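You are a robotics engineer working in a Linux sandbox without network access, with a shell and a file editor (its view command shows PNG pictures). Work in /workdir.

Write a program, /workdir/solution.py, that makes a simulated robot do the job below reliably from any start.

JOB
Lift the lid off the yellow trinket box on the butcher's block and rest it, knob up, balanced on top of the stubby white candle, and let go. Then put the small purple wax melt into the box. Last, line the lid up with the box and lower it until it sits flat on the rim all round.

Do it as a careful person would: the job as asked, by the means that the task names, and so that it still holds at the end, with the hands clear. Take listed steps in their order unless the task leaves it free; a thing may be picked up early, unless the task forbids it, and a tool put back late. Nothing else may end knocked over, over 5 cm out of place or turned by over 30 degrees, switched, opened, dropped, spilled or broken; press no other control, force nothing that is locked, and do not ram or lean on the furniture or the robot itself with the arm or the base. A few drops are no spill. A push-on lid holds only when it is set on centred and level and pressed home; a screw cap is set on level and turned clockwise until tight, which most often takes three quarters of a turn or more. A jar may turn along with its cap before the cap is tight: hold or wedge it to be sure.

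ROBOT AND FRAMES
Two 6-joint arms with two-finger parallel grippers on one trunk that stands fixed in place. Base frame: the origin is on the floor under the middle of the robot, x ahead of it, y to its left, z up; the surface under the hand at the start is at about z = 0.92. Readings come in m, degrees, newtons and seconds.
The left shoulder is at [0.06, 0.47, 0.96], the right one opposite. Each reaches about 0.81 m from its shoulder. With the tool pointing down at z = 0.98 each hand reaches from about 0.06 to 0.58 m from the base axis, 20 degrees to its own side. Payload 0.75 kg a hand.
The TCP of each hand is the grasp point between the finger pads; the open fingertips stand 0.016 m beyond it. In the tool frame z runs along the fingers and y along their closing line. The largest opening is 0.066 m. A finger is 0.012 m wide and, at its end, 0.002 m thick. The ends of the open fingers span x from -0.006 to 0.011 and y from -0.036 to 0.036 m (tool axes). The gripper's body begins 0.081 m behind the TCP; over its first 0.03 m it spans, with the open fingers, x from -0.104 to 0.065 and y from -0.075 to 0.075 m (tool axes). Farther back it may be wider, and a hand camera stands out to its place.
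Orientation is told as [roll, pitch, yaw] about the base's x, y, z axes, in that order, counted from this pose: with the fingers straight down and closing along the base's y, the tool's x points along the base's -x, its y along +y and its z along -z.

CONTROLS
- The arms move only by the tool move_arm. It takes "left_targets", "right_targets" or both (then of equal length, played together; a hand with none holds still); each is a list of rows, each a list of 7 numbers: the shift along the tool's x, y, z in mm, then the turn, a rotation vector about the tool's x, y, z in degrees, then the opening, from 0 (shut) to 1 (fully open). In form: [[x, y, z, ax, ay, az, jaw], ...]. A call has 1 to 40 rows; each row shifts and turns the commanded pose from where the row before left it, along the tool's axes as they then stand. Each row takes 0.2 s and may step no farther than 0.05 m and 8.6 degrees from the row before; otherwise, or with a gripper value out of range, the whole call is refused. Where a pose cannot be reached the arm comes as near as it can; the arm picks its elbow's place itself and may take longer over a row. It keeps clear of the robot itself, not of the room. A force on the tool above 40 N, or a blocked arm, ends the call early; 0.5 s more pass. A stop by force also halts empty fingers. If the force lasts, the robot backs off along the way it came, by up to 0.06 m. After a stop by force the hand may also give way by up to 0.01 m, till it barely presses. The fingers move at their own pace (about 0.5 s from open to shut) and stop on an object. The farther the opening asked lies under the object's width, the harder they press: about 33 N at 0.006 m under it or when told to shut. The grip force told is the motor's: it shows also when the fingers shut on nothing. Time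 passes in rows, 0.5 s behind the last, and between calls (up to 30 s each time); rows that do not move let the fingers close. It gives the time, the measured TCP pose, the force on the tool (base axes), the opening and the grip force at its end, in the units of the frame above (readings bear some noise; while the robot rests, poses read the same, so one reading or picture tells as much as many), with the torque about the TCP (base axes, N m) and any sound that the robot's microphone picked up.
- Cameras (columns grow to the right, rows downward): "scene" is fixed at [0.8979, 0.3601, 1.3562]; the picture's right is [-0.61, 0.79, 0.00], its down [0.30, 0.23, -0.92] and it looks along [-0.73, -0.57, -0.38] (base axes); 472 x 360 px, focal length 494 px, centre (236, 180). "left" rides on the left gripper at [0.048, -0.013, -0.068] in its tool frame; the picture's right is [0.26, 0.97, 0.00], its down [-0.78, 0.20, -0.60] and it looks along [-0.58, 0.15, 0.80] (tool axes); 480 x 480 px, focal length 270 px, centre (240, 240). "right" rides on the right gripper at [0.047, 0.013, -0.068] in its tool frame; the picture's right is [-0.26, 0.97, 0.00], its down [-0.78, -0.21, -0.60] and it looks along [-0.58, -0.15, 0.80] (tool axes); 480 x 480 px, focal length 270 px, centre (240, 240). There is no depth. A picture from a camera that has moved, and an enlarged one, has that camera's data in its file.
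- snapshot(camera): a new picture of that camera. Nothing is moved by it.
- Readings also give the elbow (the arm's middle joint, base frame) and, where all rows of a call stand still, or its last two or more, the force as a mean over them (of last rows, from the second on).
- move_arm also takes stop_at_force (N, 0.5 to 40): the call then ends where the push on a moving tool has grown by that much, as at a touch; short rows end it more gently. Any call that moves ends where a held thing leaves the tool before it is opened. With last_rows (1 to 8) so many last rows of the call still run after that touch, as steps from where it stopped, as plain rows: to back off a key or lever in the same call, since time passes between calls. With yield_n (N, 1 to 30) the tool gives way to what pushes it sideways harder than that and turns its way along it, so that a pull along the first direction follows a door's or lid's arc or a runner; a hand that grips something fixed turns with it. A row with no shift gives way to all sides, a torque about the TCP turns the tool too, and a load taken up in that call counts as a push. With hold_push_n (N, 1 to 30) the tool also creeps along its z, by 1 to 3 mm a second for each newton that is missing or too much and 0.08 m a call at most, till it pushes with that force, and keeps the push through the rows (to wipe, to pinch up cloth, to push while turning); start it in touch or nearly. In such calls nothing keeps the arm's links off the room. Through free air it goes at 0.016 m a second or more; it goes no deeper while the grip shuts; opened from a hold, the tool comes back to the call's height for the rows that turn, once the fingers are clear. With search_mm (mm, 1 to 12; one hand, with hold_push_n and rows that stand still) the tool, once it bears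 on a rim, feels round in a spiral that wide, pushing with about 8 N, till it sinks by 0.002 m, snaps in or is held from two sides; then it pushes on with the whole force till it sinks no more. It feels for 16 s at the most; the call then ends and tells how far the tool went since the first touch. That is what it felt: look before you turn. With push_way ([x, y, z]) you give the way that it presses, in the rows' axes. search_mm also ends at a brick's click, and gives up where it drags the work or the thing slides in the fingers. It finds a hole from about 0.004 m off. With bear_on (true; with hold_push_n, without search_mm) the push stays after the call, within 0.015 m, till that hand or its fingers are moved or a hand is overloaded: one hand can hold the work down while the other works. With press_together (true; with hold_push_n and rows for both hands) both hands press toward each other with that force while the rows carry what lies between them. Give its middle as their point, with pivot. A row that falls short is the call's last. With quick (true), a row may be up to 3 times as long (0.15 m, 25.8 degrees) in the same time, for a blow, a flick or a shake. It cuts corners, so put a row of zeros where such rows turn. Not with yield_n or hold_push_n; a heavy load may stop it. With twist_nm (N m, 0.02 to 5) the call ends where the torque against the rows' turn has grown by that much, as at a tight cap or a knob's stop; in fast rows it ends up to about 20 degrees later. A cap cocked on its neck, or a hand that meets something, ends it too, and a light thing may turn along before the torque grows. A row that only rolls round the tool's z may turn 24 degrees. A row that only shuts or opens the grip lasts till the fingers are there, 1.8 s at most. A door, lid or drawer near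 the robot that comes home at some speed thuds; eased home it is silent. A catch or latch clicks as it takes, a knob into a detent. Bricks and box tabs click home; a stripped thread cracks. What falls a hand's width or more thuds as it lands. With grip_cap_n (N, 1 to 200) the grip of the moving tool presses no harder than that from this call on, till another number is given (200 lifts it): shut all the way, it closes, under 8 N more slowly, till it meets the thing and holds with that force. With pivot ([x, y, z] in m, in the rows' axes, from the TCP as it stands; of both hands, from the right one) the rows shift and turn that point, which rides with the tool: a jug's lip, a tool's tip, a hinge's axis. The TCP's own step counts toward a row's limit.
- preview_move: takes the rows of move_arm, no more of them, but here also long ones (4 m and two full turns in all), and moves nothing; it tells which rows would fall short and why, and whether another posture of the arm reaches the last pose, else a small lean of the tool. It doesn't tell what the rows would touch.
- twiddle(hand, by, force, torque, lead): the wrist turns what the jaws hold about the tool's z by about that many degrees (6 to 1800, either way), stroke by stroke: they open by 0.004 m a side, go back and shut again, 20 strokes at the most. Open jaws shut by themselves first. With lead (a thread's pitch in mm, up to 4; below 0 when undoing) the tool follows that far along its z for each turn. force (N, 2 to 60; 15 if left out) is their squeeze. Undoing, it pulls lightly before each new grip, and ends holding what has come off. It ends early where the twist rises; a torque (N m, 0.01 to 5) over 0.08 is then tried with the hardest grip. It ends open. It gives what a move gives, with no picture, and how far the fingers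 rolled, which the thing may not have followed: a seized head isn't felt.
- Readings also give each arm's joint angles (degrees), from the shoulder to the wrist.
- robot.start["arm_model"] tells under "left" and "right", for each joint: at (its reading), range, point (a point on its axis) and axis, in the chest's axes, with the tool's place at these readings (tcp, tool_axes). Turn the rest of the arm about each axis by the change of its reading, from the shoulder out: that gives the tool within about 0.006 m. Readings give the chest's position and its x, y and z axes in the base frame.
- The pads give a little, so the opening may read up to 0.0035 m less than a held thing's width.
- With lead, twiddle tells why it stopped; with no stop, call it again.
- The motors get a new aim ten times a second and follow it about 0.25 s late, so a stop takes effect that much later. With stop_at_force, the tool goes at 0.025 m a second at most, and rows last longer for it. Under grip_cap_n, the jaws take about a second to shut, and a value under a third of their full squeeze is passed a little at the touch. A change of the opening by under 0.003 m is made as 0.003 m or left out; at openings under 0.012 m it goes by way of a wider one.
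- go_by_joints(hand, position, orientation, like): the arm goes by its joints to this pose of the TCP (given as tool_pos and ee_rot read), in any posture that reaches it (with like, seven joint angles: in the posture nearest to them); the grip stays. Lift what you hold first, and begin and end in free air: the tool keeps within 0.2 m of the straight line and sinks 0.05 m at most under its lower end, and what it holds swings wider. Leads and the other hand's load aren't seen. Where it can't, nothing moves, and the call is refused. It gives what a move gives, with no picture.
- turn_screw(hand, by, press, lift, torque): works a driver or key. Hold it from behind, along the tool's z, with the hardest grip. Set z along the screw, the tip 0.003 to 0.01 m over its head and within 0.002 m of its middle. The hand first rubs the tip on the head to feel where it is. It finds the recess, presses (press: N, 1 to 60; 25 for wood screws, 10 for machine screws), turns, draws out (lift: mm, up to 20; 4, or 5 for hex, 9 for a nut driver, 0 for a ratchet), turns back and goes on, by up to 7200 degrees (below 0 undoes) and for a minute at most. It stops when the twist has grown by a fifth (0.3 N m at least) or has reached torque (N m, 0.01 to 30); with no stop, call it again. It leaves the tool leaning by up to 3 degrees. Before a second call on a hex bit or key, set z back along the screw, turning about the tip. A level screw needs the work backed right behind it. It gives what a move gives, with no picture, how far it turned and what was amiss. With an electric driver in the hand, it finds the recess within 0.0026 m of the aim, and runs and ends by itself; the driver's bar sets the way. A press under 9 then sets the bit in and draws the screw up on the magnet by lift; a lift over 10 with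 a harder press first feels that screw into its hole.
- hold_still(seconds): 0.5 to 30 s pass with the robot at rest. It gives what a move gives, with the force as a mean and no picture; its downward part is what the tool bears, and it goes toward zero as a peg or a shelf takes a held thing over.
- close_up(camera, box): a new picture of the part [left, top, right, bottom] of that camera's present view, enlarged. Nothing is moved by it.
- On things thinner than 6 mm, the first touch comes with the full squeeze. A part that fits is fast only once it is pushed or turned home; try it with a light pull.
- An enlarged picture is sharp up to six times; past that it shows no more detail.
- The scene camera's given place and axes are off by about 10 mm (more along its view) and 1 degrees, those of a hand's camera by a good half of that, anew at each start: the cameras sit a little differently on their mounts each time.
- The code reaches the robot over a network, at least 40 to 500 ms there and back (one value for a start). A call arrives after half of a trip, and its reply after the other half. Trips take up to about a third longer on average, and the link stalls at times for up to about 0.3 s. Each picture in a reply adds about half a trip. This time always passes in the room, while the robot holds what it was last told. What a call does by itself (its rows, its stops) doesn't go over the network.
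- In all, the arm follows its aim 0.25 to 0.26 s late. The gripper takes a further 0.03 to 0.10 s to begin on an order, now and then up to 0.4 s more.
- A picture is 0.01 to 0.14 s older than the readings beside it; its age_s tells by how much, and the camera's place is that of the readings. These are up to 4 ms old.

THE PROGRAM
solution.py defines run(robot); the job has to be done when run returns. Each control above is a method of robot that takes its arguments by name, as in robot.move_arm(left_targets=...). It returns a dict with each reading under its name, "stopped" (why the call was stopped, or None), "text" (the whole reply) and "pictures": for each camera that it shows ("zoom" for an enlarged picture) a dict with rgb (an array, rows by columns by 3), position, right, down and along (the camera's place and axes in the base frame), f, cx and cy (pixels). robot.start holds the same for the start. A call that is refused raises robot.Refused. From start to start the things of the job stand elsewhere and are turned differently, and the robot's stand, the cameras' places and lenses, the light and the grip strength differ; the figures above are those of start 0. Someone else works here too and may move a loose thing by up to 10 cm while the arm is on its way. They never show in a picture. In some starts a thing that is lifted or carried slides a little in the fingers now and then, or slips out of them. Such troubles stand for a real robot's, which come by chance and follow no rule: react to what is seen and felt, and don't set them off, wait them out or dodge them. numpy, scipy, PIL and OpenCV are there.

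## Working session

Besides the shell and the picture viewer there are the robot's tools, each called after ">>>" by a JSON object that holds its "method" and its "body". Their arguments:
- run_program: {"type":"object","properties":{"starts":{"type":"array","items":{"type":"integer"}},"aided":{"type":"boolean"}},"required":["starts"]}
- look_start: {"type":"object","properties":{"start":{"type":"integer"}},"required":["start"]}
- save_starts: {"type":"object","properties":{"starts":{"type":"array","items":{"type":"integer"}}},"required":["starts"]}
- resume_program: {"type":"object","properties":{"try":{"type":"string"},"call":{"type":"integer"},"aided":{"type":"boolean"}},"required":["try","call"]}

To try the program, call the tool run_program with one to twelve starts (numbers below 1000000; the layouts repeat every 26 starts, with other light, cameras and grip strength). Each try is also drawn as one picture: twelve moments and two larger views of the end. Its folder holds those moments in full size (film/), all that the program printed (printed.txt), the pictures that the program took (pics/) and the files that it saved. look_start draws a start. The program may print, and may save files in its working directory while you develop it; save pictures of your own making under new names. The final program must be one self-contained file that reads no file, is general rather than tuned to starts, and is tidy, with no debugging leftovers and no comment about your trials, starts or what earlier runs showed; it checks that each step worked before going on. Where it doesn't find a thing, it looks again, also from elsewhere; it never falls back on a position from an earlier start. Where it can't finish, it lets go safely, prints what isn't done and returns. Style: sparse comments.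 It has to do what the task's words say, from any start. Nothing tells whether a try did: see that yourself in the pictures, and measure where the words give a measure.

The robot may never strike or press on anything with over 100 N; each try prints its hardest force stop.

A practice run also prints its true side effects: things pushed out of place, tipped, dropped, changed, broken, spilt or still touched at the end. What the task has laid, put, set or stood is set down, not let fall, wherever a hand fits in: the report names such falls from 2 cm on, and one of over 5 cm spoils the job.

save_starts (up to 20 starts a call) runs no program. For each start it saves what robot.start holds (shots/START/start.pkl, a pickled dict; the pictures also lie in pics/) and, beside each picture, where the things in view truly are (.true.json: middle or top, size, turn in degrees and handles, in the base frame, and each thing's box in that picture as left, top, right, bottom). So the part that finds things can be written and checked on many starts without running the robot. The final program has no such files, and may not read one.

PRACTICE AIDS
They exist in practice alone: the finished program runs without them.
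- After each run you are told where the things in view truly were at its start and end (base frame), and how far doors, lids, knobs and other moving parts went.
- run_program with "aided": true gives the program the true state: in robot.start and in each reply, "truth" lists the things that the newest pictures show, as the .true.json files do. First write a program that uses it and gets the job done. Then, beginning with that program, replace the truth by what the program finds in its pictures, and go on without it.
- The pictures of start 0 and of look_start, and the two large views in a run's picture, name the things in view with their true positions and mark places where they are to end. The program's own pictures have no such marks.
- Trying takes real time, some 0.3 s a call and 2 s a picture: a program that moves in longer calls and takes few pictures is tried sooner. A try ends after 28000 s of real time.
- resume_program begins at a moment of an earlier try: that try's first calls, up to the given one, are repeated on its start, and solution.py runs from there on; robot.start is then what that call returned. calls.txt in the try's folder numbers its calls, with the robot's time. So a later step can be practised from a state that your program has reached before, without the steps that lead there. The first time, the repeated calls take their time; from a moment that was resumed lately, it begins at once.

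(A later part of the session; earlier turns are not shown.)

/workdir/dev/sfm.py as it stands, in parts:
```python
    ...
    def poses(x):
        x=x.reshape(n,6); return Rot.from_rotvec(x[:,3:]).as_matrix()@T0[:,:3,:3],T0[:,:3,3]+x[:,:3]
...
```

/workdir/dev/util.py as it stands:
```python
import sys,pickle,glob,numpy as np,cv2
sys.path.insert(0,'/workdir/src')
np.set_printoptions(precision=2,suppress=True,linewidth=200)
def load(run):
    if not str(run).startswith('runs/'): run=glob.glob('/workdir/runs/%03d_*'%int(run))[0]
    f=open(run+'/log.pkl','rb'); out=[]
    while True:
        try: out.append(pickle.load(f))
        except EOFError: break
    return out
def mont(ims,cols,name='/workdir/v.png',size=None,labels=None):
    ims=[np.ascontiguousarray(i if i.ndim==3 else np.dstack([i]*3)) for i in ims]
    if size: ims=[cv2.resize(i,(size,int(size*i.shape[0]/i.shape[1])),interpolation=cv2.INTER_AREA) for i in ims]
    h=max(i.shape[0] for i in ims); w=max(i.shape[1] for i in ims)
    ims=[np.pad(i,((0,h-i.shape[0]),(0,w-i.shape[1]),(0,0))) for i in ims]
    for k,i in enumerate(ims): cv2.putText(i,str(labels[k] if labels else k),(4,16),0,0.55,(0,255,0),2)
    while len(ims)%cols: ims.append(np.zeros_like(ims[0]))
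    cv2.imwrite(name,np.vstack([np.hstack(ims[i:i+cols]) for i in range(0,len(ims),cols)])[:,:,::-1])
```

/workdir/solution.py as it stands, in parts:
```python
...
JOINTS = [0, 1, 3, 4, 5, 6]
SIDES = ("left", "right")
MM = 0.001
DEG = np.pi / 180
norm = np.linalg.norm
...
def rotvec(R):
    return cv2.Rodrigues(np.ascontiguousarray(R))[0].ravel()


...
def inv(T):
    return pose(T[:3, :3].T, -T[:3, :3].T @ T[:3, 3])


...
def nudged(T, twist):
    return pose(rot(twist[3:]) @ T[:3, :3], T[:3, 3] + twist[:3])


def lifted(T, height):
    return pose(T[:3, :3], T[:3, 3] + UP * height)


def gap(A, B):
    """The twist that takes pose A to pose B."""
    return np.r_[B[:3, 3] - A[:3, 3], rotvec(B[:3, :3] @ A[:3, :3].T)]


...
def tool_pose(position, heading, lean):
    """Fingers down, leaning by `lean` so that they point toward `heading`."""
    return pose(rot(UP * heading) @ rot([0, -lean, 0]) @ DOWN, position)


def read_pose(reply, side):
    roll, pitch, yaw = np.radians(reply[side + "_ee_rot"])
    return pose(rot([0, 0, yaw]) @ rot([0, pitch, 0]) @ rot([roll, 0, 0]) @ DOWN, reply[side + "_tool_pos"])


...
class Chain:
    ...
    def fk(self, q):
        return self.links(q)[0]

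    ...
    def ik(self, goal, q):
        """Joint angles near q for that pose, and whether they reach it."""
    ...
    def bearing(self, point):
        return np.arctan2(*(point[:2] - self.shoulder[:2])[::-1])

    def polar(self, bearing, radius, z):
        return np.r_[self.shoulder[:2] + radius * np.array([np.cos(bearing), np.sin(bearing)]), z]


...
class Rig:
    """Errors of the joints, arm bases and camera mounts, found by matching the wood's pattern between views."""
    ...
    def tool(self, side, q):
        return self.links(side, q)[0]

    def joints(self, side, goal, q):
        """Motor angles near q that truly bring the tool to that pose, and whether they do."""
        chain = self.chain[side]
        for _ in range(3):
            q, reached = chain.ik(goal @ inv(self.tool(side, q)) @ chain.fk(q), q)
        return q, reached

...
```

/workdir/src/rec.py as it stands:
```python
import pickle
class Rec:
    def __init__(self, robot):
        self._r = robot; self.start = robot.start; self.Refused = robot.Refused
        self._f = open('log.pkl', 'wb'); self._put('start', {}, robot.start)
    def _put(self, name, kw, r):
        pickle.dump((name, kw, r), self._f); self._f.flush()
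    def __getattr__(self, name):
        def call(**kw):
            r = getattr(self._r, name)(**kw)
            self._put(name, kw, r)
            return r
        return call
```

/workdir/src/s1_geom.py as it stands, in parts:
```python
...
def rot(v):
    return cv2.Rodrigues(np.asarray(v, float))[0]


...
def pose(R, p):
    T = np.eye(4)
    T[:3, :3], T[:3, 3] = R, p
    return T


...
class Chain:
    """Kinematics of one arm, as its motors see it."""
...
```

```bash
cd /workdir && cat > src/s5_arm.py <<'EOF'


# ---------------------------------------------------------------- moving

def between(A, B, step, turn):
    """Evenly spaced poses after A up to B; the tool's lean is kept where only its heading changes."""
    twist = gap(A, B)
    count = int(max(1, np.ceil(norm(twist[:3]) / step), np.ceil(norm(twist[3:]) / turn)))
    return [nudged(A, twist * k / count) for k in range(1, count + 1)]


class Arm:
    """Takes one hand to true poses. Its joints stick, so each is aimed past its goal by its learnt play."""

    PLAY = np.radians([[-0.1, -1.2, -0.3, -0.25, -0.3, -0.25], [0.1, 0.35, 0.3, 0.25, 0.2, 0.25]])

    def __init__(self, robot, rig, side):
        self.robot, self.rig, self.side, self.chain = robot, rig, side, rig.chain[side]
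        self.play, self.jaw = self.PLAY.copy(), 1.0
        self.read(robot.start)
        self.sent = self.q

    def read(self, reply):
        angles = np.radians(reply[self.side + "_joint angles"])[JOINTS]
        self.q = self.chain.ik(read_pose(reply, self.side), angles)[0]
        self.width = reply[self.side + "_gripper_width"]

    @property
    def T(self):
        return self.rig.tool(self.side, self.q)

    def send(self, rows, **options):
        for first in range(0, len(rows), 40):
            reply = self.robot.move_arm(**{self.side + "_targets": rows[first:first + 40]}, **options)
            self.read(reply)
            if reply["stopped"]:
                self.sent = self.q
                return False
        return True

    def follow(self, poses, rest=2, learn=True):
        q, lead, aim, rows = self.q, self.sent - self.q, self.chain.fk(self.sent), []
        for goal in poses:
            ahead = self.rig.joints(self.side, goal, q)[0]
            way = np.clip((ahead - q) / (0.1 * DEG), -1, 1)
            q, lead = ahead, lead + np.abs(way) * (np.where(way > 0, self.play[1], self.play[0]) - lead)
            for stop in between(aim, self.chain.fk(q + lead), 45 * MM, 8 * DEG):
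                step, aim = inv(aim) @ stop, stop
                rows.append([*(step[:3, 3] / MM).tolist(), *(rotvec(step[:3, :3]) / DEG).tolist(), self.jaw])
        self.sent = q + lead
        if not self.send(rows + [[0.0] * 6 + [self.jaw]] * rest):
            return False
        if learn:
            news = np.abs(way) * (self.sent - self.q - np.where(way > 0, self.play[1], self.play[0]))
            self.play += news * np.where([way < 0, way > 0], 0.8, 0.3)
        return True
EOF
cat > dev/e6.py <<'EOF'
def run(robot):
    robot = Rec(robot); rig = Rig(robot.start); np.set_printoptions(precision=1, suppress=True, linewidth=200)
    arms = {s: Arm(robot, rig, s) for s in SIDES}
    def at(a, da, r, z, lean, yaw):
        b = a.chain.bearing(np.array([0.5, 0.03])) + da * DEG
        return tool_pose(a.chain.polar(b, r, z), b + yaw * DEG, lean * DEG)
    def go(a, G, tag, step=25 * MM):
        a.follow(between(a.T, G, step, 5 * DEG)); e = gap(G, a.T)
        print('ERR', a.side, tag, *np.r_[e[:3] / MM, e[3:] / DEG].round(2), *((a.sent - a.q) / DEG).round(2))
    for a in arms.values(): go(a, at(a, 0, 0.32, 1.17, 0, 0), 'park')
    for s, a in arms.items():
        k = 1 if s == 'left' else -1
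        for p in [(0, 0.60, 1.06, 40, 0), (20 * k, 0.45, 1.06, 15, 20), (-5 * k, 0.64, 1.06, 50, -15)]:
            G = at(a, *p)
            go(a, lifted(G, 0.05), 'travel')
            for h in (25, 10, 3, 0, 0): go(a, lifted(G, h * MM), 'down%d' % h, 8 * MM)
            G = nudged(G, np.r_[0.003, -0.002, 0, 0, 0, 0.02]); go(a, G, 'side'); go(a, G, 'side2')
            for h in (3, 10, 30): go(a, lifted(G, h * MM), 'up%d' % h, 8 * MM)
        go(a, at(a, 0, 0.32, 1.17, 0, 0), 'park')
EOF
cat > mk.sh <<'EOF'
#!/bin/bash
# usage: mk.sh [extra files]  -> solution.py
cd /workdir; cat src/s[0-9]_*.py "$@" > solution.py; python -m py_compile solution.py
EOF
chmod +x mk.sh; ./mk.sh src/rec.py dev/e6.py
```

```text
(no output)
```

>>> {"method": "run_program", "body": {"starts": [1,8,19,12]}}

```text
start 1: the program ran to its end; ended at 115 s after 70 calls; force stops 0; side effects: none; picture: runs/008_start1/film.png
truly, at the start (base frame, m): trinket box lid middle [0.49, -0.07, 0.972], turned 0.0 degrees; stubby candle middle [0.53, 0.193, 0.962], turned -141.0 degrees; lavender wax melt middle [0.352, -0.189, 0.927], turned 159.0 degrees; yellow trinket box middle [0.49, -0.07, 0.94], turned 0.0 degrees
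truly, at the end (base frame, m): trinket box lid middle [0.49, -0.07, 0.972], turned 0.0 degrees; stubby candle middle [0.53, 0.193, 0.962], turned -141.0 degrees; lavender wax melt middle [0.352, -0.189, 0.927], turned 159.0 degrees; yellow trinket box middle [0.49, -0.07, 0.94], turned 0.0 degrees
1 -0.18 -0.31 -0.23 0.17
ERR right down3 0.27 1.22 0.6 -0.02 0.12 0.12 0.16 -1.72 0.36 -0.55 -0.59 0.45
ERR right down0 0.47 0.72 -1.5 -0.1 0.19 0.22 0.2 -1.97 0.52 -0.84 -0.68 0.8
ERR right down0 0.47 0.02 -0.1 0.18 0.05 -0.22 0.22 -1.92 0.42 -0.77 -0.49 0.48
ERR right side 1.47 0.22 3.9 0.21 -0.37 0.08 0.11 0.37 -0.5 -0.35 -0.06 0.29
ERR right side2 0.77 -0.58 -1.5 0.1 0.12 -0.36 0.29 -0.23 0.35 -0.28 -0.3 0.22
ERR right up3 1.17 0.01 -0.0 -0.02 -0.18 -0.02 0.33 -0.51 -0.56 -0.21 0.14 0.18
ERR right up10 -0.33 -0.28 -1.7 -0.08 0.06 0.01 0.31 -1.24 -0.94 -0.26 0.33 0.31
ERR right up30 -0.53 -0.18 1.1 -0.05 -0.06 0.14 0.28 0.69 -0.8 -0.57 0.13 0.46
ERR right travel 0.98 -0.43 0.5 0.07 -0.07 -0.25 0.23 -1.38 -0.63 -0.7 0.16 0.04
ERR right down25 0.58 -0.63 -1.6 -0.08 0.07 -0.05 0.4 -1.44 0.24 -0.5 -0.15 0.14
ERR right down10 -0.42 0.67 0.7 0.06 0.07 0.28 0.33 -1.46 0.46 -0.52 -0.39 0.35
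ERR right down3 -0.62 -0.13 -1.0 0.08 -0.07 0.05 0.28 -1.27 -0.04 -0.8 0.01 0.49
ERR right down0 -0.12 -0.33 -2.2 -0.16 0.27 0.08 0.32 0.5 -0.1 -0.79 -0.08 0.6
ERR right down0 0.38 -0.53 2.1 0.02 -0.28 0.1 0.38 -1.24 -0.66 -0.73 -0.15 0.66
ERR right side -1.42 -1.33 1.5 0.28 0.02 -0.14 0.42 1.02 -1.05 -0.64 0.25 0.43
ERR right side2 -0.72 -0.93 -1.2 -0.29 0.12 -0.12 0.37 0.99 -1.24 -0.62 0.22 0.37
ERR right up3 1.68 1.17 -0.4 0.0 -0.0 -0.09 0.32 0.58 -0.73 -0.48 0.2 0.22
ERR right up10 0.18 0.97 -1.7 0.03 0.35 0.09 0.32 -1.52 -0.68 -0.67 0.08 0.27
ERR right up30 0.18 0.77 -1.1 0.01 -0.14 -0.42 0.16 -0.24 -1.01 -0.49 0.55 -0.04
ERR right travel -1.88 1.76 5.3 0.2 -0.35 0.38 0.13 0.27 -0.1 -0.62 -0.39 0.47
ERR right down25 -0.48 2.96 0.0 -0.02 -0.28 0.22 0.03 -2.04 0.79 -0.39 -0.37 0.44
ERR right down10 -2.68 0.86 -1.9 0.04 0.16 0.31 -0.03 -1.73 0.02 -0.56 0.05 0.38
ERR right down3 -1.48 0.06 2.2 0.16 0.0 -0.09 -0.15 0.44 0.13 -0.41 -0.2 0.11
ERR right down0 -0.08 -0.14 2.3 -0.02 -0.28 -0.08 -0.2 0.49 0.31 -0.09 -0.37 -0.02
ERR right down0 1.52 -0.84 1.0 -0.04 -0.16 -0.1 -0.06 0.46 0.44 -0.22 -0.4 0.22
ERR right side 0.32 0.26 -0.2 -0.18 0.11 -0.27 -0.16 -1.93 0.89 -0.07 -0.92 -0.03
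ERR right side2 0.42 -0.54 -3.9 -0.18 0.11 0.13 -0.04 -1.94 0.25 -0.21 -0.36 0.16
ERR right up3 0.52 -1.34 -2.5 -0.32 0.38 -0.19 0.17 -2.03 -0.25 -0.39 -0.03 0.19
ERR right up10 -0.98 -0.34 -3.1 -0.18 0.11 -0.17 0.02 -1.95 -0.81 0.06 0.22 -0.38
ERR right up30 0.42 0.16 3.0 -0.07 -0.32 -0.1 -0.14 0.25 -0.06 0.3 -0.26 -0.28
ERR right park 0.07 -1.5 5.3 1.47 -0.75 0.36 0.35 -1.09 0.39 -0.21 0.47 0.38

start 8: the program ran to its end; ended at 135 s after 70 calls; force stops 0; side effects: none; picture: runs/008_start8/film.png
truly, at the start (base frame, m): trinket box lid middle [0.49, 0.03, 0.972], turned 0.0 degrees; stubby candle middle [0.497, 0.243, 0.962], turned 56.0 degrees; lavender wax melt middle [0.481, -0.147, 0.927], turned 81.0 degrees; yellow trinket box middle [0.49, 0.03, 0.94], turned 0.0 degrees
truly, at the end (base frame, m): trinket box lid middle [0.49, 0.03, 0.972], turned 0.0 degrees; stubby candle middle [0.497, 0.243, 0.962], turned 56.0 degrees; lavender wax melt middle [0.481, -0.147, 0.927], turned 81.0 degrees; yellow trinket box middle [0.49, 0.03, 0.94], turned 0.0 degrees
05 -1.7 0.39 -0.26 -0.66 0.0
ERR right down3 -0.12 1.3 -1.3 -0.03 -0.18 0.34 0.03 -1.76 0.34 -0.36 -0.35 0.07
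ERR right down0 -0.82 -0.2 0.4 0.15 -0.13 0.07 0.0 -1.46 -0.09 -0.37 -0.05 0.29
ERR right down0 -1.12 -1.2 0.2 -0.05 0.25 -0.21 0.0 0.55 -0.88 -0.34 0.15 0.01
ERR right side -1.22 1.5 2.6 0.4 0.16 0.14 -0.05 0.54 -0.48 -0.48 -0.32 0.07
ERR right side2 0.58 0.2 1.3 0.08 -0.06 0.02 -0.0 0.48 0.33 -0.54 -0.42 0.29
ERR right up3 0.28 -0.6 -2.6 -0.25 0.01 -0.01 0.07 -0.72 -0.78 -0.39 0.29 0.29
ERR right up10 -0.62 -0.2 -0.4 -0.13 0.31 0.05 0.1 -0.85 -0.57 -0.57 -0.14 0.36
ERR right up30 0.78 -0.7 -2.0 0.05 0.06 -0.32 0.16 0.7 -1.06 -0.37 0.36 0.01
ERR right travel 1.93 -1.54 1.0 0.27 0.15 0.04 0.45 -1.36 -0.4 -0.83 -0.07 0.44
ERR right down25 1.23 -0.94 -0.8 0.07 -0.07 -0.23 0.43 -1.35 0.14 -0.78 -0.18 0.36
ERR right down10 0.43 -0.34 -0.0 0.0 -0.0 -0.33 0.43 -1.37 0.19 -0.67 -0.21 0.05
ERR right down3 -0.37 -0.24 -0.1 -0.07 0.07 -0.13 0.4 -1.33 0.14 -0.5 -0.27 -0.06
ERR right down0 -0.17 -0.04 -0.6 0.0 -0.0 0.17 0.42 -0.94 0.0 -0.56 -0.16 0.17
ERR right down0 -0.27 -0.04 -0.5 0.0 -0.0 0.17 0.43 -0.59 -0.75 -0.7 0.18 0.39
ERR right side -2.07 0.86 2.0 0.31 -0.26 0.02 0.26 0.71 -1.13 -0.68 0.41 0.07
ERR right side2 0.13 0.66 1.4 0.01 -0.14 -0.01 0.19 0.61 -0.79 -0.7 0.26 -0.02
ERR right up3 0.43 0.76 -0.2 0.01 -0.14 -0.01 0.12 0.55 -0.82 -0.59 0.45 -0.09
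ERR right up10 -0.57 -0.24 -2.3 -0.08 0.06 0.12 0.13 0.63 -1.35 -0.59 0.76 0.31
ERR right up30 0.13 -0.64 1.4 0.03 -0.28 0.27 0.21 0.76 -1.24 -0.64 0.74 0.66
ERR right travel -0.89 -0.55 1.1 0.02 -0.24 -0.39 0.09 0.96 -1.51 0.04 0.05 -0.17
ERR right down25 -0.79 1.94 0.0 -0.15 -0.12 0.04 -0.16 -1.56 0.28 0.15 -0.28 -0.12
ERR right down10 -0.99 1.84 -2.0 -0.1 0.43 0.1 -0.13 -1.77 0.66 -0.36 -0.59 0.1
ERR right down3 0.41 0.45 -3.4 -0.38 -0.05 0.38 -0.05 -1.93 0.4 -0.42 -0.25 0.61
ERR right down0 1.01 0.04 -1.7 0.21 0.04 -0.2 0.11 -1.99 0.23 -0.21 0.08 0.06
ERR right down0 1.51 -1.05 4.4 0.07 -0.2 -0.51 0.14 -1.95 -0.54 -0.06 0.01 -0.43
ERR right side -0.79 -0.25 -1.7 -0.16 -0.01 0.07 -0.11 -1.87 0.08 0.03 -0.03 -0.46
ERR right side2 -0.29 1.05 3.3 0.31 -0.27 0.1 -0.19 0.2 -0.49 0.05 0.22 -0.43
ERR right up3 0.31 0.64 1.3 0.23 -0.07 0.17 -0.09 0.28 -0.39 -0.23 0.37 -0.15
ERR right up10 0.11 -0.35 0.3 -0.13 0.15 -0.08 0.04 -0.34 -0.16 -0.32 -0.05 -0.09
ERR right up30 0.71 0.24 -1.5 -0.01 0.12 -0.1 0.1 0.16 -0.12 -0.31 0.04 -0.2
ERR right park -2.48 -4.26 4.1 0.9 -0.79 -0.13 0.05 -0.28 -0.42 -0.31 0.6 -0.15

start 19: the program ran to its end; ended at 112 s after 70 calls; force stops 0; side effects: none; picture: runs/008_start19/film.png
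truly, at the start (base frame, m): trinket box lid middle [0.49, 0.08, 0.972], turned 0.0 degrees; stubby candle middle [0.576, 0.229, 0.962], turned 32.0 degrees; lavender wax melt middle [0.311, 0.118, 0.927], turned -114.0 degrees; yellow trinket box middle [0.49, 0.08, 0.94], turned 0.0 degrees; flapjack middle [0.674, 0.384, 0.937], turned -15.0 degrees
truly, at the end (base frame, m): trinket box lid middle [0.49, 0.08, 0.972], turned 0.0 degrees; stubby candle middle [0.576, 0.229, 0.962], turned 32.0 degrees; lavender wax melt middle [0.311, 0.118, 0.927], turned -114.0 degrees; yellow trinket box middle [0.49, 0.08, 0.94], turned 0.0 degrees
truly, parts that move: left block drawer slides from 0 (shut) to 343 (open) mm: 0 at the start, 0 to 0 on the way, 0 at the end
.91 -0.74 -0.36
ERR right down3 1.46 -0.96 -0.7 -0.15 -0.17 -0.05 -0.24 -2.38 0.28 0.72 -0.58 -0.31
ERR right down0 0.46 0.64 1.9 0.48 0.09 -0.03 -0.17 -2.37 0.52 0.56 -0.53 0.22
ERR right down0 1.06 -1.66 -1.1 -0.25 0.02 -0.49 -0.14 -2.32 0.35 0.74 -0.05 -0.37
ERR right side 0.56 -0.76 2.8 0.01 -0.3 0.0 -0.34 -0.25 -0.36 0.99 -0.17 -0.47
ERR right side2 0.06 0.24 0.3 0.4 -0.14 0.03 -0.21 -0.09 0.02 0.71 -0.01 -0.19
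ERR right up3 -0.84 -0.96 -1.4 -0.08 0.37 0.09 -0.09 -0.03 -0.82 0.25 0.12 0.04
ERR right up10 1.06 -0.56 1.5 0.01 -0.3 0.1 -0.03 0.0 -0.64 0.37 0.18 0.26
ERR right up30 1.26 -0.26 0.3 -0.04 -0.36 0.04 -0.02 -0.03 -0.66 0.57 0.4 0.36
ERR right travel -0.38 0.89 9.3 0.65 -1.08 -0.06 -0.42 -1.7 0.19 0.32 0.23 -0.47
ERR right down25 -0.78 -1.51 2.4 -0.2 -0.08 0.09 -0.36 -1.23 0.5 0.51 -0.57 -0.31
ERR right down10 0.02 -1.11 -0.5 -0.14 -0.01 -0.18 -0.19 -1.17 0.29 0.8 -0.42 -0.45
ERR right down3 -0.08 -0.21 -1.1 0.0 -0.0 -0.06 -0.13 -0.93 0.06 0.75 -0.2 -0.41
ERR right down0 0.22 0.09 -0.7 0.15 -0.13 0.04 -0.08 -0.69 -0.16 0.64 0.12 -0.28
ERR right down0 -0.28 -0.71 -0.9 -0.07 0.07 -0.46 -0.1 -0.4 -0.4 0.51 0.45 -0.14
ERR right side -2.68 -0.41 4.1 0.06 0.07 -0.18 -0.49 0.08 -0.22 0.77 -0.2 -0.81
ERR right side2 -1.38 -1.01 4.1 0.11 -0.34 0.34 -0.41 0.51 -0.13 0.7 -0.34 -0.35
ERR right up3 -0.18 -0.61 -2.1 -0.01 0.14 0.02 -0.14 0.41 -0.62 0.5 0.1 0.11
ERR right up10 0.62 -0.21 -0.7 0.14 0.01 -0.08 -0.02 0.36 -0.63 0.36 0.23 0.13
ERR right up30 1.12 0.39 -1.1 0.14 0.01 0.02 0.01 0.21 -0.6 0.28 0.4 0.23
ERR right travel 0.32 -0.51 -4.3 -0.68 0.22 -0.01 -0.04 -0.01 -0.69 0.41 -0.42 0.38
ERR right down25 0.63 0.99 -4.4 -0.35 0.23 -0.41 -0.16 -2.43 0.04 0.82 -0.7 -0.24
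ERR right down10 0.42 1.99 -0.5 0.05 0.04 0.22 -0.36 -2.72 0.55 0.41 -0.69 0.25
ERR right down3 0.03 -0.71 0.7 0.05 0.04 0.12 -0.26 -2.46 0.27 0.2 -0.59 0.47
ERR right down0 0.12 -1.21 -1.4 0.05 0.04 -0.08 0.03 0.01 -0.31 0.37 -0.21 0.17
ERR right down0 -0.38 -0.41 -0.7 0.0 -0.0 -0.06 -0.01 0.08 -0.95 0.9 0.44 -0.57
ERR right side 0.12 -1.21 1.2 -0.0 -0.39 0.09 -0.34 -2.05 -0.79 1.23 0.13 -0.56
ERR right side2 0.03 -0.71 -0.9 -0.09 0.31 0.25 -0.07 0.21 -1.14 0.42 0.49 0.15
ERR right up3 1.53 -0.71 -0.7 -0.21 0.35 -0.33 0.13 -0.1 -0.54 0.05 -0.16 0.3
ERR right up10 -2.07 0.79 -0.9 -0.31 -0.13 0.01 -0.22 -2.13 -0.79 1.05 -0.2 -0.68
ERR right up30 -0.47 0.89 -1.0 -0.13 -0.24 0.29 -0.49 0.08 -0.95 1.08 0.14 -0.42
ERR right park -2.48 -0.05 9.2 1.65 -1.31 0.24 -0.74 -1.07 0.01 0.94 0.45 -0.52

start 12: the program ran to its end; ended at 122 s after 70 calls; force stops 0; side effects: none; picture: runs/008_start12/film.png
truly, at the start (base frame, m): trinket box lid middle [0.49, 0.13, 0.972], turned 0.0 degrees; stubby candle middle [0.601, 0.269, 0.962], turned 106.0 degrees; lavender wax melt middle [0.278, -0.044, 0.927], turned 22.0 degrees; yellow trinket box middle [0.49, 0.13, 0.94], turned 0.0 degrees; dog figurine middle [0.684, 0.19, 0.966], turned 0.0 degrees; flapjack middle [0.674, 0.434, 0.937], turned -15.0 degrees
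truly, at the end (base frame, m): trinket box lid middle [0.49, 0.13, 0.972], turned 0.0 degrees; stubby candle middle [0.601, 0.269, 0.962], turned 106.0 degrees; lavender wax melt middle [0.278, -0.044, 0.927], turned 22.0 degrees; yellow trinket box middle [0.49, 0.13, 0.94], turned 0.0 degrees
0.4 -0.12 0.28 -1.76 0.54 -0.3 -0.69 0.11
ERR right down3 -0.88 0.87 -0.6 0.1 0.42 0.17 0.3 -1.76 0.7 -0.42 -0.91 0.18
ERR right down0 0.12 0.17 -0.5 0.05 -0.25 0.22 0.3 -1.66 0.37 -0.56 -0.44 0.7
ERR right down0 -0.38 -0.73 0.4 -0.15 0.13 -0.35 0.22 -0.15 -0.32 -0.21 -0.23 0.09
ERR right side -0.38 1.47 2.3 0.63 -0.34 0.13 0.07 0.29 -0.55 -0.54 0.06 0.17
ERR right side2 -0.08 1.07 2.1 0.51 -0.33 0.17 0.06 0.43 -0.66 -0.75 0.6 0.45
ERR right up3 -0.28 -1.13 1.4 -0.25 0.01 -0.23 0.01 0.5 -0.46 -0.32 0.01 0.04
ERR right up10 -0.08 -0.23 -0.0 0.08 -0.06 -0.2 -0.0 0.6 -0.72 -0.25 0.32 -0.19
ERR right up30 -0.38 -1.03 1.5 0.15 -0.13 -0.2 0.01 0.93 -1.04 -0.13 0.49 -0.37
ERR right travel -0.2 -1.97 4.2 0.67 -0.45 0.47 0.53 -0.94 -1.03 -0.95 0.57 0.66
ERR right down25 -0.3 -2.67 -2.6 -0.31 0.4 -0.03 0.65 -1.04 -0.22 -0.78 0.0 0.5
ERR right down10 0.3 0.43 0.1 -0.01 0.14 -0.03 0.58 -1.23 0.15 -0.56 -0.2 0.46
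ERR right down3 0.3 0.43 0.3 -0.01 0.14 -0.13 0.55 -1.37 0.4 -0.58 -0.4 0.35
ERR right down0 -0.9 0.13 -0.7 -0.02 0.28 -0.1 0.5 -1.35 0.26 -0.64 -0.5 0.23
ERR right down0 0.4 0.73 2.1 0.39 -0.47 0.42 0.56 -1.12 -0.72 -1.01 -0.15 0.78
ERR right side -1.4 0.93 -1.0 0.16 0.5 -0.17 0.47 0.85 -0.89 -0.82 0.21 0.41
ERR right side2 0.2 0.83 1.0 0.28 0.02 -0.15 0.49 -0.68 -0.68 -1.22 -0.32 0.32
ERR right up3 1.0 -0.87 -1.4 -0.19 -0.22 -0.08 0.54 -0.75 -1.02 -0.92 0.62 0.36
ERR right up10 -0.7 -0.07 0.7 0.06 0.07 0.43 0.61 0.0 -0.93 -0.94 0.34 0.84
ERR right up30 -0.2 -0.97 -0.3 -0.23 0.19 0.1 0.66 0.71 -0.84 -0.94 0.07 0.83
ERR right travel -1.62 1.82 2.4 0.3 -0.27 -0.08 0.28 0.7 -0.56 -0.53 -0.36 0.3
ERR right down25 -3.12 2.12 -9.2 -0.69 0.34 0.17 -0.01 -1.42 -0.4 -0.19 -0.06 -0.1
ERR right down10 -2.62 3.02 0.4 -0.23 0.07 0.29 -0.23 -1.7 0.53 -0.39 -0.75 0.24
ERR right down3 -0.42 0.12 -1.5 0.05 0.04 0.42 -0.06 -1.51 -0.11 -0.78 -0.07 0.69
ERR right down0 0.98 -0.58 2.0 0.14 -0.27 -0.23 0.16 0.61 0.03 -0.3 -0.0 0.25
ERR right down0 1.08 -0.58 0.6 0.09 -0.31 -0.31 0.16 0.64 -0.09 0.0 0.16 -0.28
ERR right side 0.38 0.62 -0.0 -0.05 -0.04 0.13 -0.06 -1.66 0.21 -0.26 -0.26 0.11
ERR right side2 0.08 0.12 -0.5 -0.16 -0.01 0.05 -0.03 -1.72 0.27 -0.22 -0.38 0.35
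ERR right up3 -0.32 -0.28 0.7 -0.06 0.08 0.1 -0.01 -1.64 -0.6 -0.49 -0.07 0.4
ERR right up10 0.68 -0.48 0.3 0.4 -0.19 -0.17 0.09 -0.18 -1.11 -0.13 0.61 -0.17
ERR right up30 -0.52 -0.48 4.7 0.45 -0.14 0.01 0.12 0.6 -0.93 -0.32 0.49 -0.05
ERR right park -2.8 -4.63 5.9 0.61 -0.67 -0.05 0.03 -0.44 -0.03 -0.19 0.34 0.04
```

```bash
cd /workdir && cat > dev/err.py <<'EOF'
from util import *
D={}
for f in sorted(glob.glob('runs/%s_*/printed.txt'%sys.argv[1])):
    for l in open(f):
        w=l.split()
        if w and w[0]=='ERR': D.setdefault(w[2],[]).append([float(x) for x in w[3:9]])
for k,v in D.items():
    v=np.array(v); print('%-8s n=%d'%(k,len(v)),'mean',v.mean(0)[:3],'sd',v.std(0),'zmin %.1f zmax %.1f xy max %.1f'%(v[:,2].min(),v[:,2].max(),np.hypot(v[:,0],v[:,1]).max()))
EOF
python dev/err.py 008; cat runs/008_start1/calls.txt | head -20
```

```text
park     n=16 mean [-1.2  -0.48  2.86] sd [1.06 1.95 2.89 0.85 0.36 0.26] zmin -2.5 zmax 9.2 xy max 5.4
travel   n=24 mean [0.02 0.13 0.37] sd [1.08 1.22 3.11 0.43 0.33 0.23] zmin -4.6 zmax 9.3 xy max 2.7
down25   n=24 mean [ 0.47 -0.19 -3.55] sd [1.33 1.83 3.72 0.39 0.36 0.19] zmin -9.8 zmax 2.4 xy max 3.8
down10   n=24 mean [-0.08  0.29 -1.36] sd [1.1  1.13 2.56 0.23 0.2  0.19] zmin -6.8 zmax 4.1 xy max 4.0
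down3    n=24 mean [-0.07 -0.09 -0.24] sd [0.55 0.79 1.36 0.16 0.16 0.2 ] zmin -3.4 zmax 2.3 xy max 1.7
down0    n=48 mean [ 0.05 -0.13 -0.07] sd [0.66 0.76 1.44 0.18 0.2  0.22] zmin -3.6 zmax 4.4 xy max 2.5
side     n=24 mean [-0.45  0.63  1.46] sd [1.07 1.09 2.44 0.24 0.26 0.19] zmin -2.7 zmax 5.4 xy max 3.1
side2    n=24 mean [-0.17 -0.16  0.42] sd [0.61 0.78 1.88 0.23 0.21 0.2 ] zmin -3.9 zmax 4.1 xy max 2.1
up3      n=24 mean [-0.07 -0.25 -0.85] sd [0.87 0.73 1.31 0.17 0.19 0.18] zmin -3.3 zmax 1.4 xy max 2.0
up10     n=24 mean [ 0.05 -0.   -0.14] sd [0.79 0.62 1.28 0.18 0.16 0.22] zmin -3.1 zmax 2.6 xy max 2.2
up30     n=24 mean [ 0.1   0.   -0.12] sd [0.54 0.61 1.84 0.2  0.16 0.18] zmin -3.6 zmax 4.7 xy max 1.3
1 2.8 s move_arm
2 5.8 s move_arm
3 9.3 s move_arm
4 11.1 s move_arm
5 12.5 s move_arm
6 13.7 s move_arm
7 14.9 s move_arm
8 16.2 s move_arm
9 17.4 s move_arm
10 18.6 s move_arm
11 19.8 s move_arm
12 21.0 s move_arm
13 22.7 s move_arm
14 25.7 s move_arm
15 27.5 s move_arm
16 28.9 s move_arm
17 30.4 s move_arm
18 31.6 s move_arm
19 32.8 s move_arm
20 34.0 s move_arm
```

```bash
cd /workdir && cat > dev/t5.py <<'EOF'
from ba import *
for run in sorted(glob.glob('runs/008_*'))[:1]:
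    L=load(run); st=L[0][2]; ch={s:Chain(st,s) for s in SIDES}; aim={s:read_pose(st,s) for s in SIDES}; qc={s:ch[s].at for s in SIDES}; qm=dict(qc)
    for n,k,r in L[1:36]:
        if n!='move_arm': continue
        s='left' if 'left_targets' in k else 'right'; o='right' if s=='left' else 'left'
        for row in k[s+'_targets']: aim[s]=aim[s]@pose(rot(np.radians(row[3:6])),np.array(row[:3])*MM)
        c=ch[s].ik(aim[s],qc[s])[0]; m=ch[s].ik(read_pose(r,s),np.radians(r[s+'_joint angles'])[JOINTS])[0]
        mo=ch[o].ik(read_pose(r,o),np.radians(r[o+'_joint angles'])[JOINTS])[0]
        print(s[0],len(k[s+'_targets']),'dcmd',(c-qc[s])/DEG,'dmeas',(m-qm[s])/DEG,'lead',(c-m)/DEG,'other',(mo-qm[o])/DEG)
        qc[s]=c; qm[s]=m; qm[o]=mo
EOF
python dev/t5.py
```

```text
l 11 dcmd [-14.81 -19.62  19.59   0.08  -1.32 -59.87] dmeas [-15.11 -18.98  19.69   0.27  -2.05 -59.81] lead [ 0.3  -0.63 -0.1  -0.19  0.73 -0.06] other [ 0.07  0.01 -0.04 -0.01 -0.    0.01]
r 12 dcmd [-11.12 -15.33  13.52   0.03   0.66 -59.97] dmeas [-11.16 -14.48  13.5    0.1    0.46 -59.93] lead [-0.02 -0.85  0.05 -0.06  0.2  -0.05] other [-0.03 -0.04  0.05 -0.    0.1  -0.03]
l 14 dcmd [  0.32  29.5  -17.92  -0.44 -50.92   0.51] dmeas [  0.38  28.25 -17.48  -0.17 -49.97   0.33] lead [ 0.26  0.65 -0.58 -0.46 -0.31  0.15] other [-0.09 -0.02 -0.06  0.11  0.28 -0.05]
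l 6 dcmd [ 0.03 -2.06  6.5  -0.07 -5.45 -0.3 ] dmeas [-0.03  0.05  5.4   0.25 -5.25 -0.64] lead [ 0.31 -1.46  0.51 -0.78 -0.51  0.48] other [-0.02 -0.05  0.04 -0.    0.01 -0.02]
l 4 dcmd [ 0.02 -0.82  3.67 -0.13 -3.17  0.37] dmeas [ 0.06 -0.46  3.83 -0.34 -3.37  0.78] lead [ 0.27 -1.82  0.35 -0.56 -0.31  0.07] other [ 0.   -0.02  0.    0.    0.02  0.  ]
l 3 dcmd [ 0.   -0.44  1.36 -0.06 -1.24 -0.39] dmeas [ 0.01 -0.52  1.44  0.02 -1.33 -0.39] lead [ 0.27 -1.74  0.27 -0.64 -0.22  0.07] other [-0.02 -0.04  0.06 -0.   -0.03 -0.02]
l 3 dcmd [-0.01 -0.03  0.51 -0.05 -0.48  0.22] dmeas [ 0.01 -0.08  0.59 -0.01 -0.51  0.01] lead [ 0.25 -1.69  0.19 -0.68 -0.19  0.28] other [ 0.   -0.02  0.   -0.    0.02  0.  ]
l 3 dcmd [-0.02  1.07 -0.74 -0.06  0.44  0.1 ] dmeas [-0.01 -0.04  0.07 -0.08 -0.13 -0.11] lead [ 0.25 -0.58 -0.62 -0.65  0.37  0.49] other [ 0.   -0.02  0.    0.    0.02  0.  ]
l 3 dcmd [ 0.22  1.39 -1.42 -1.13  0.8   1.96] dmeas [ 0.34  0.46 -1.66 -1.6   1.23  2.49] lead [ 0.13  0.35 -0.39 -0.18 -0.05 -0.05] other [ 0.   -0.09  0.08  0.   -0.09  0.  ]
l 3 dcmd [-0.05  0.36  0.8   0.76 -0.92 -0.44] dmeas [ 0.05  0.33 -0.04  0.58 -0.51 -0.32] lead [ 0.02  0.38  0.45 -0.   -0.46 -0.16] other [-0.01 -0.01 -0.01  0.    0.02 -0.01]
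l 3 dcmd [-0.14  0.1  -1.16 -0.41  1.03 -0.15] dmeas [-0.14  0.29 -0.83  0.31  0.94 -0.46] lead [ 0.03  0.19  0.13 -0.72 -0.37  0.15] other [ 0.   -0.02  0.    0.    0.02  0.  ]
l 3 dcmd [-0.03 -2.04 -1.03 -0.31  1.03  0.18] dmeas [-0.02 -0.08 -1.51 -0.69  1.61  0.23] lead [ 0.02 -1.76  0.61 -0.34 -0.95  0.1 ] other [ 0.02 -0.07  0.08  0.   -0.01  0.02]
l 5 dcmd [-0.01  2.33 -3.97  0.68  3.52 -0.08] dmeas [-0.06  0.22 -3.27  0.67  2.73 -0.1 ] lead [ 0.07  0.34 -0.08 -0.33 -0.16  0.12] other [ 0.   -0.02  0.    0.    0.02  0.1 ]
l 12 dcmd [-17.69 -16.79   9.98  -5.1   31.04  20.49] dmeas [-18.02 -14.76   9.98  -4.72  30.57  20.15] lead [ 0.4  -1.68 -0.08 -0.72  0.31  0.46] other [-0.01 -0.02 -0.04  0.    0.06 -0.01]
l 6 dcmd [ 0.17 -0.75  6.35 -0.22 -5.18  0.8 ] dmeas [-0.13 -1.11  6.39  0.07 -5.3   0.37] lead [ 0.69 -1.32 -0.11 -1.01  0.43  0.89] other [ 0.   -0.02  0.    0.    0.02  0.  ]
l 4 dcmd [ 0.35  1.81  2.68 -0.24 -2.28  0.7 ] dmeas [ 0.3   0.06  2.16 -0.33 -1.66  0.95] lead [ 0.74  0.43  0.4  -0.91 -0.18  0.65] other [ 0.03 -0.04 -0.01  0.   -0.04  0.03]
l 4 dcmd [ 0.15  0.03  1.72 -0.07 -1.71 -0.  ] dmeas [ 0.43  0.16  1.6  -0.23 -1.67  0.25] lead [ 0.47  0.29  0.53 -0.76 -0.22  0.4 ] other [-0.01 -0.01 -0.01  0.    0.02 -0.01]
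l 3 dcmd [-0.26 -1.85  0.75  0.49 -0.68 -0.27] dmeas [-0.09  0.05  0.73  0.52 -0.56 -0.02] lead [ 0.29 -1.6   0.55 -0.78 -0.34  0.15] other [ 0.01 -0.01 -0.01  0.    0.02  0.01]
l 3 dcmd [-0.12 -0.16  0.05 -0.57 -0.11 -0.13] dmeas [-0.19 -0.18  0.11 -0.43 -0.07 -0.19] lead [ 0.35 -1.57  0.49 -0.92 -0.37  0.2 ] other [-0.01 -0.01 -0.01  0.    0.02 -0.01]
l 3 dcmd [ 0.35  2.71 -1.67 -0.28  0.92  1.78] dmeas [ 0.29  0.84 -0.79 -0.32  0.31  1.71] lead [ 0.41  0.3  -0.39 -0.88  0.24  0.27] other [ 0.   -0.02  0.   -0.    0.02  0.  ]
l 3 dcmd [-0.14 -1.05 -0.27  0.15  0.03 -0.54] dmeas [ 0.02  0.01 -0.05 -0.05 -0.05 -0.36] lead [ 0.25 -0.77 -0.61 -0.69  0.32  0.09] other [-0.    0.01 -0.03  0.    0.02  0.  ]
l 3 dcmd [-0.07 -0.26 -0.82  0.12  0.6  -0.07] dmeas [-0.07  0.01 -0.76  0.15  0.58 -0.08] lead [ 0.25 -1.04 -0.67 -0.72  0.34  0.1 ] other [ 0.   -0.04  0.06 -0.   -0.02  0.  ]
l 4 dcmd [-0.03  0.09 -1.51 -0.04  1.42 -0.14] dmeas [-0.05 -0.01 -1.53  0.07  1.52 -0.32] lead [ 0.27 -0.93 -0.65 -0.83  0.24  0.27] other [-0.   -0.06  0.05  0.   -0.09 -0.  ]
l 5 dcmd [ 0.04  1.71 -4.34 -0.03  3.88 -0.33] dmeas [-0.06  0.   -4.12  0.13  3.52 -0.4 ] lead [ 0.36  0.77 -0.87 -0.99  0.6   0.35] other [ 0.   -0.02  0.    0.    0.02  0.  ]
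l 16 dcmd [ 17.81  19.72 -21.07  25.21 -32.01 -48.67] dmeas [ 17.9   19.82 -21.38  24.28 -31.05 -48.26] lead [ 0.27  0.67 -0.56 -0.07 -0.36 -0.05] other [-0.01 -0.03 -0.01 -0.    0.04 -0.01]
l 6 dcmd [-0.17 -2.47  7.07  2.05 -5.04 -2.63] dmeas [ 0.06  0.03  5.74  2.48 -4.57 -2.79] lead [ 0.03 -1.83  0.77 -0.5  -0.83  0.11] other [ 0.01 -0.01 -0.01 -0.    0.02  0.01]
l 4 dcmd [-0.06 -0.71  3.43  0.8  -3.14 -1.41] dmeas [ 0.02 -0.66  3.51  0.3  -2.93 -1.06] lead [-0.05 -1.88  0.68  0.   -1.04 -0.24] other [-0.01 -0.01  0.02  0.   -0.   -0.01]
l 3 dcmd [-0.16 -0.15  1.33  0.87 -1.48 -0.99] dmeas [-0.1  -0.1   1.23  0.79 -1.6  -0.73] lead [-0.1  -1.94  0.78  0.08 -0.91 -0.49] other [-0.    0.01 -0.03  0.    0.02 -0.1 ]
l 3 dcmd [-0.09 -0.07  0.63  0.37 -0.47 -0.57] dmeas [-0.14 -0.1   0.74  0.4  -0.54 -0.55] lead [-0.05 -1.9   0.67  0.05 -0.85 -0.52] other [ 0.01 -0.08  0.09  0.   -0.11  0.01]
l 3 dcmd [ 0.1   0.53 -1.17  0.    0.98 -0.07] dmeas [ 0.01 -0.07  0.14  0.74 -0.13 -0.88] lead [ 0.04 -1.3  -0.64 -0.68  0.27  0.29] other [-0.01 -0.01 -0.01  0.    0.02 -0.01]
l 3 dcmd [ 0.39  2.08 -1.19 -2.23  0.07  2.98] dmeas [ 0.07  0.09 -0.78 -2.25  0.24  2.72] lead [ 0.36  0.69 -1.05 -0.66  0.09  0.55] other [-0.    0.01 -0.03  0.    0.02  0.  ]
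l 3 dcmd [ 0.16  0.49 -0.36 -0.03 -1.18  0.17] dmeas [ 0.34  0.6  -0.83 -0.52 -0.5   0.85] lead [ 0.18  0.57 -0.58 -0.16 -0.59 -0.14] other [ 0.01 -0.01  0.01 -0.   -0.    0.01]
l 3 dcmd [-0.37 -0.13 -0.25  0.51  1.72 -0.27] dmeas [-0.08 -0.02 -0.42  0.47  1.3  -0.49] lead [-0.11  0.46 -0.41 -0.12 -0.17  0.08] other [-0.01 -0.01 -0.01  0.    0.02 -0.01]
l 3 dcmd [-0.05  0.03 -1.15 -1.15  0.89  0.78] dmeas [-0.11  0.04 -1.23 -1.25  1.05  0.8 ] lead [-0.05  0.45 -0.32 -0.02 -0.33  0.06] other [0. 0. 0. 0. 0. 0.]
l 5 dcmd [ 0.16  0.36 -4.12 -0.84  3.56  1.87] dmeas [-0.04  0.27 -3.74 -0.47  3.06  1.38] lead [ 0.16  0.54 -0.7  -0.39  0.16  0.55] other [ 0.01 -0.01 -0.01 -0.    0.02  0.01]
```

```bash
cd /workdir && cat > dev/e7.py <<'EOF'
def run(robot):
    robot = Rec(robot); rig = Rig(robot.start); np.set_printoptions(precision=2, suppress=True, linewidth=200)
    a = Arm(robot, rig, 'left')
    def at(a, da, r, z, lean, yaw):
        b = a.chain.bearing(np.array([0.5, 0.03])) + da * DEG
        return tool_pose(a.chain.polar(b, r, z), b + yaw * DEG, lean * DEG)
    G = at(a, 0, 0.60, 1.08, 40, 0)
    a.follow(between(a.T, lifted(G, 0.03), 0.025, 0.1)); a.follow(between(a.T, G, 0.008, 0.1))
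    def show(tag, q0, T0):
        e = gap(T0, a.T); print('%-6s' % tag, 'dq', (a.q - q0) / DEG, 'dT', e[:3] / MM, e[3:] / DEG, 'lead', (a.sent - a.q) / DEG)
    def to(q, rest):
        st = inv(a.chain.fk(a.sent)) @ a.chain.fk(q); a.sent = q
        a.send([[*(st[:3, 3] / MM).tolist(), *(rotvec(st[:3, :3]) / DEG).tolist(), 1.0]] + [[0.0] * 6 + [1.0]] * rest)
    for i in range(3):
        q0, T0 = a.q, a.T; a.send([[0.0] * 6 + [1.0]] * 2); show('zero', q0, T0)
    q0, T0 = a.q, a.T; to(a.q + a.play.mean(0), 2); show('mid', q0, T0)
    for i in range(4):
        q0, T0 = a.q, a.T; a.send([[0.0] * 6 + [1.0]] * 2); show('zero', q0, T0)
    for i in range(2):
        q0, T0 = a.q, a.T; a.read(robot.hold_still(seconds=1)); show('hold', q0, T0)
    for j in (0.3, 1, 0.3, 1):
        q0, T0 = a.q, a.T; a.send([[0.0] * 6 + [j]]); show('jaw', q0, T0)
    for i in range(8):
        q0, T0 = a.q, a.T; to(a.sent + np.r_[0, 0.02 * DEG * (-1) ** i, 0, 0, 0, 0], 2); show('tiny', q0, T0)
    for i in range(8):
        q0, T0 = a.q, a.T; to(a.sent + np.r_[0, 0.3 * DEG, 0, 0, 0, 0], 2); show('sh+', q0, T0)
    for i in range(8):
        q0, T0 = a.q, a.T; to(a.sent + np.r_[0, 0, 0.3 * DEG, 0, 0, 0], 0); show('el+', q0, T0)
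EOF
./mk.sh src/rec.py dev/e7.py
```

```text
(no output)
```

>>> {"method": "run_program", "body": {"starts": [1]}}

```text
start 1: the program ran to its end; ended at 47 s after 40 calls; force stops 0; side effects: none; picture: runs/009_start1/film.png
truly, at the start (base frame, m): trinket box lid middle [0.49, -0.07, 0.972], turned 0.0 degrees; stubby candle middle [0.53, 0.193, 0.962], turned -141.0 degrees; lavender wax melt middle [0.352, -0.189, 0.927], turned 159.0 degrees; yellow trinket box middle [0.49, -0.07, 0.94], turned 0.0 degrees
truly, at the end (base frame, m): trinket box lid middle [0.49, -0.07, 0.972], turned 0.0 degrees; stubby candle middle [0.53, 0.193, 0.962], turned -141.0 degrees; lavender wax melt middle [0.352, -0.189, 0.927], turned 159.0 degrees; yellow trinket box middle [0.49, -0.07, 0.94], turned 0.0 degrees; dog figurine middle [0.684, -0.01, 0.966], turned 0.0 degrees; flapjack middle [0.674, 0.234, 0.937], turned -15.0 degrees; flapjack middle [0.729, 0.223, 0.937], turned -9.0 degrees; dark green cloth middle [0.688, 0.28, 0.961], its own corners [[0.572, 0.217, 0.923], [0.784, 0.173, 0.975], [0.813, 0.322, 0.943], [0.604, 0.38, 0.926]], 84% lying open; clear food box lid middle [0.735, 0.25, 0.968], turned -12.0 degrees; clear food box middle [0.735, 0.25, 0.944], turned -12.0 degrees; flapjack middle [0.784, 0.211, 0.937], turned -12.0 degrees; flapjack middle [0.796, 0.266, 0.937], turned -9.0 degrees
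0. 0.] lead [ 0.13 -0.4  -0.22 -0.46 -0.18  0.16]
tiny   dq [ 0.02 -0.03 -0.01 -0.01  0.04  0.02] dT [-0.2 -0.   0.3] [0. 0. 0.] lead [ 0.11 -0.39 -0.21 -0.45 -0.22  0.14]
tiny   dq [ 0.    0.04 -0.14 -0.    0.1   0.  ] dT [ 0.1 -0.1  0.4] [0. 0. 0.] lead [ 0.11 -0.41 -0.07 -0.45 -0.32  0.14]
tiny   dq [-0.03  0.02 -0.09  0.02 -0.03 -0.03] dT [ 0.4 -0.1  0.5] [-0.07 -0.07  0.  ] lead [ 0.14 -0.45  0.02 -0.47 -0.29  0.17]
sh+    dq [ 0.04  0.   -0.02 -0.16  0.02  0.13] dT [0.  0.  0.1] [ 0.05 -0.05  0.06] lead [ 0.1  -0.15  0.04 -0.31 -0.3   0.05]
sh+    dq [-0.04  0.05 -0.12  0.1   0.17 -0.16] dT [-0.   0.1 -0. ] [ 0.07  0.07 -0.1 ] lead [ 0.13  0.09  0.16 -0.42 -0.48  0.21]
sh+    dq [-0.   -0.03  0.12  0.01 -0.39 -0.01] dT [ 0.5 -0.5  0.3] [-0.21 -0.21  0.  ] lead [ 0.13  0.42  0.05 -0.42 -0.09  0.22]
sh+    dq [ 0.03  0.28 -0.01  0.02  0.03  0.09] dT [ 0.1 -0.6 -2.9] [0.16 0.27 0.04] lead [ 0.11  0.45  0.06 -0.44 -0.12  0.13]
sh+    dq [ 0.    0.22 -0.07  0.04 -0.14  0.05] dT [ 0.6 -0.8 -1.4] [-0.05  0.05  0.04] lead [ 0.1   0.53  0.13 -0.49  0.02  0.08]
sh+    dq [ 0.02  0.55  0.08 -0.02  0.27  0.03] dT [ 0.  -0.2 -7. ] [ 0.64  0.64 -0.  ] lead [ 0.08  0.28  0.05 -0.46 -0.25  0.05]
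sh+    dq [-0.01 -0.02  0.11  0.01 -0.29 -0.02] dT [ 0.4 -0.3  0. ] [-0.14 -0.14 -0.  ] lead [ 0.09  0.6  -0.06 -0.47  0.05  0.07]
sh+    dq [-0.02  0.27  0.28  0.14 -0.15 -0.1 ] dT [ 0.  -0.3 -4.6] [ 0.23  0.34 -0.06] lead [ 0.11  0.62 -0.34 -0.61  0.19  0.17]
el+    dq [-0.01  0.01  0.53 -0.16 -0.24  0.01] dT [-0.1  0.9 -3.5] [0.32 0.1  0.02] lead [ 0.12  0.62 -0.57 -0.44  0.43  0.16]
el+    dq [-0.03  0.08 -0.07 -0.03  0.2  -0.08] dT [ 0.1  0.4 -0.7] [ 0.2   0.08 -0.04] lead [ 0.14  0.54 -0.2  -0.41  0.24  0.24]
el+    dq [ 0.01  0.01 -0.01  0.04  0.09  0.06] dT [-0.3  0.  -0.3] [0.02 0.13 0.04] lead [ 0.13  0.52  0.11 -0.45  0.15  0.17]
el+    dq [ 0.01  0.1   0.11 -0.01  0.29  0.02] dT [-0.7  0.6 -2.5] [0.35 0.35 0.  ] lead [ 0.12  0.42  0.3  -0.44 -0.14  0.16]
el+    dq [ 0.01  0.07  0.32 -0.01  0.01  0.01] dT [-0.6  0.5 -3.1] [ 0.28  0.28 -0.  ] lead [ 0.12  0.36  0.27 -0.43 -0.15  0.15]
el+    dq [-0.02 -0.03  0.63  0.18 -0.2  -0.05] dT [-1.1  0.6 -3.9] [ 0.17  0.4  -0.02] lead [ 0.13  0.38 -0.05 -0.61  0.05  0.19]
el+    dq [-0.01  0.06  0.2  -0.17  0.04  0.01] dT [-0.   0.8 -2.2] [0.33 0.1  0.02] lead [ 0.14  0.32  0.05 -0.44  0.02  0.18]
el+    dq [ 0.02 -0.06  0.69 -0.01 -0.23  0.02] dT [-1.1  0.9 -3.9] [0.28 0.28 0.  ] lead [ 0.12  0.38 -0.34 -0.43  0.24  0.16]
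```

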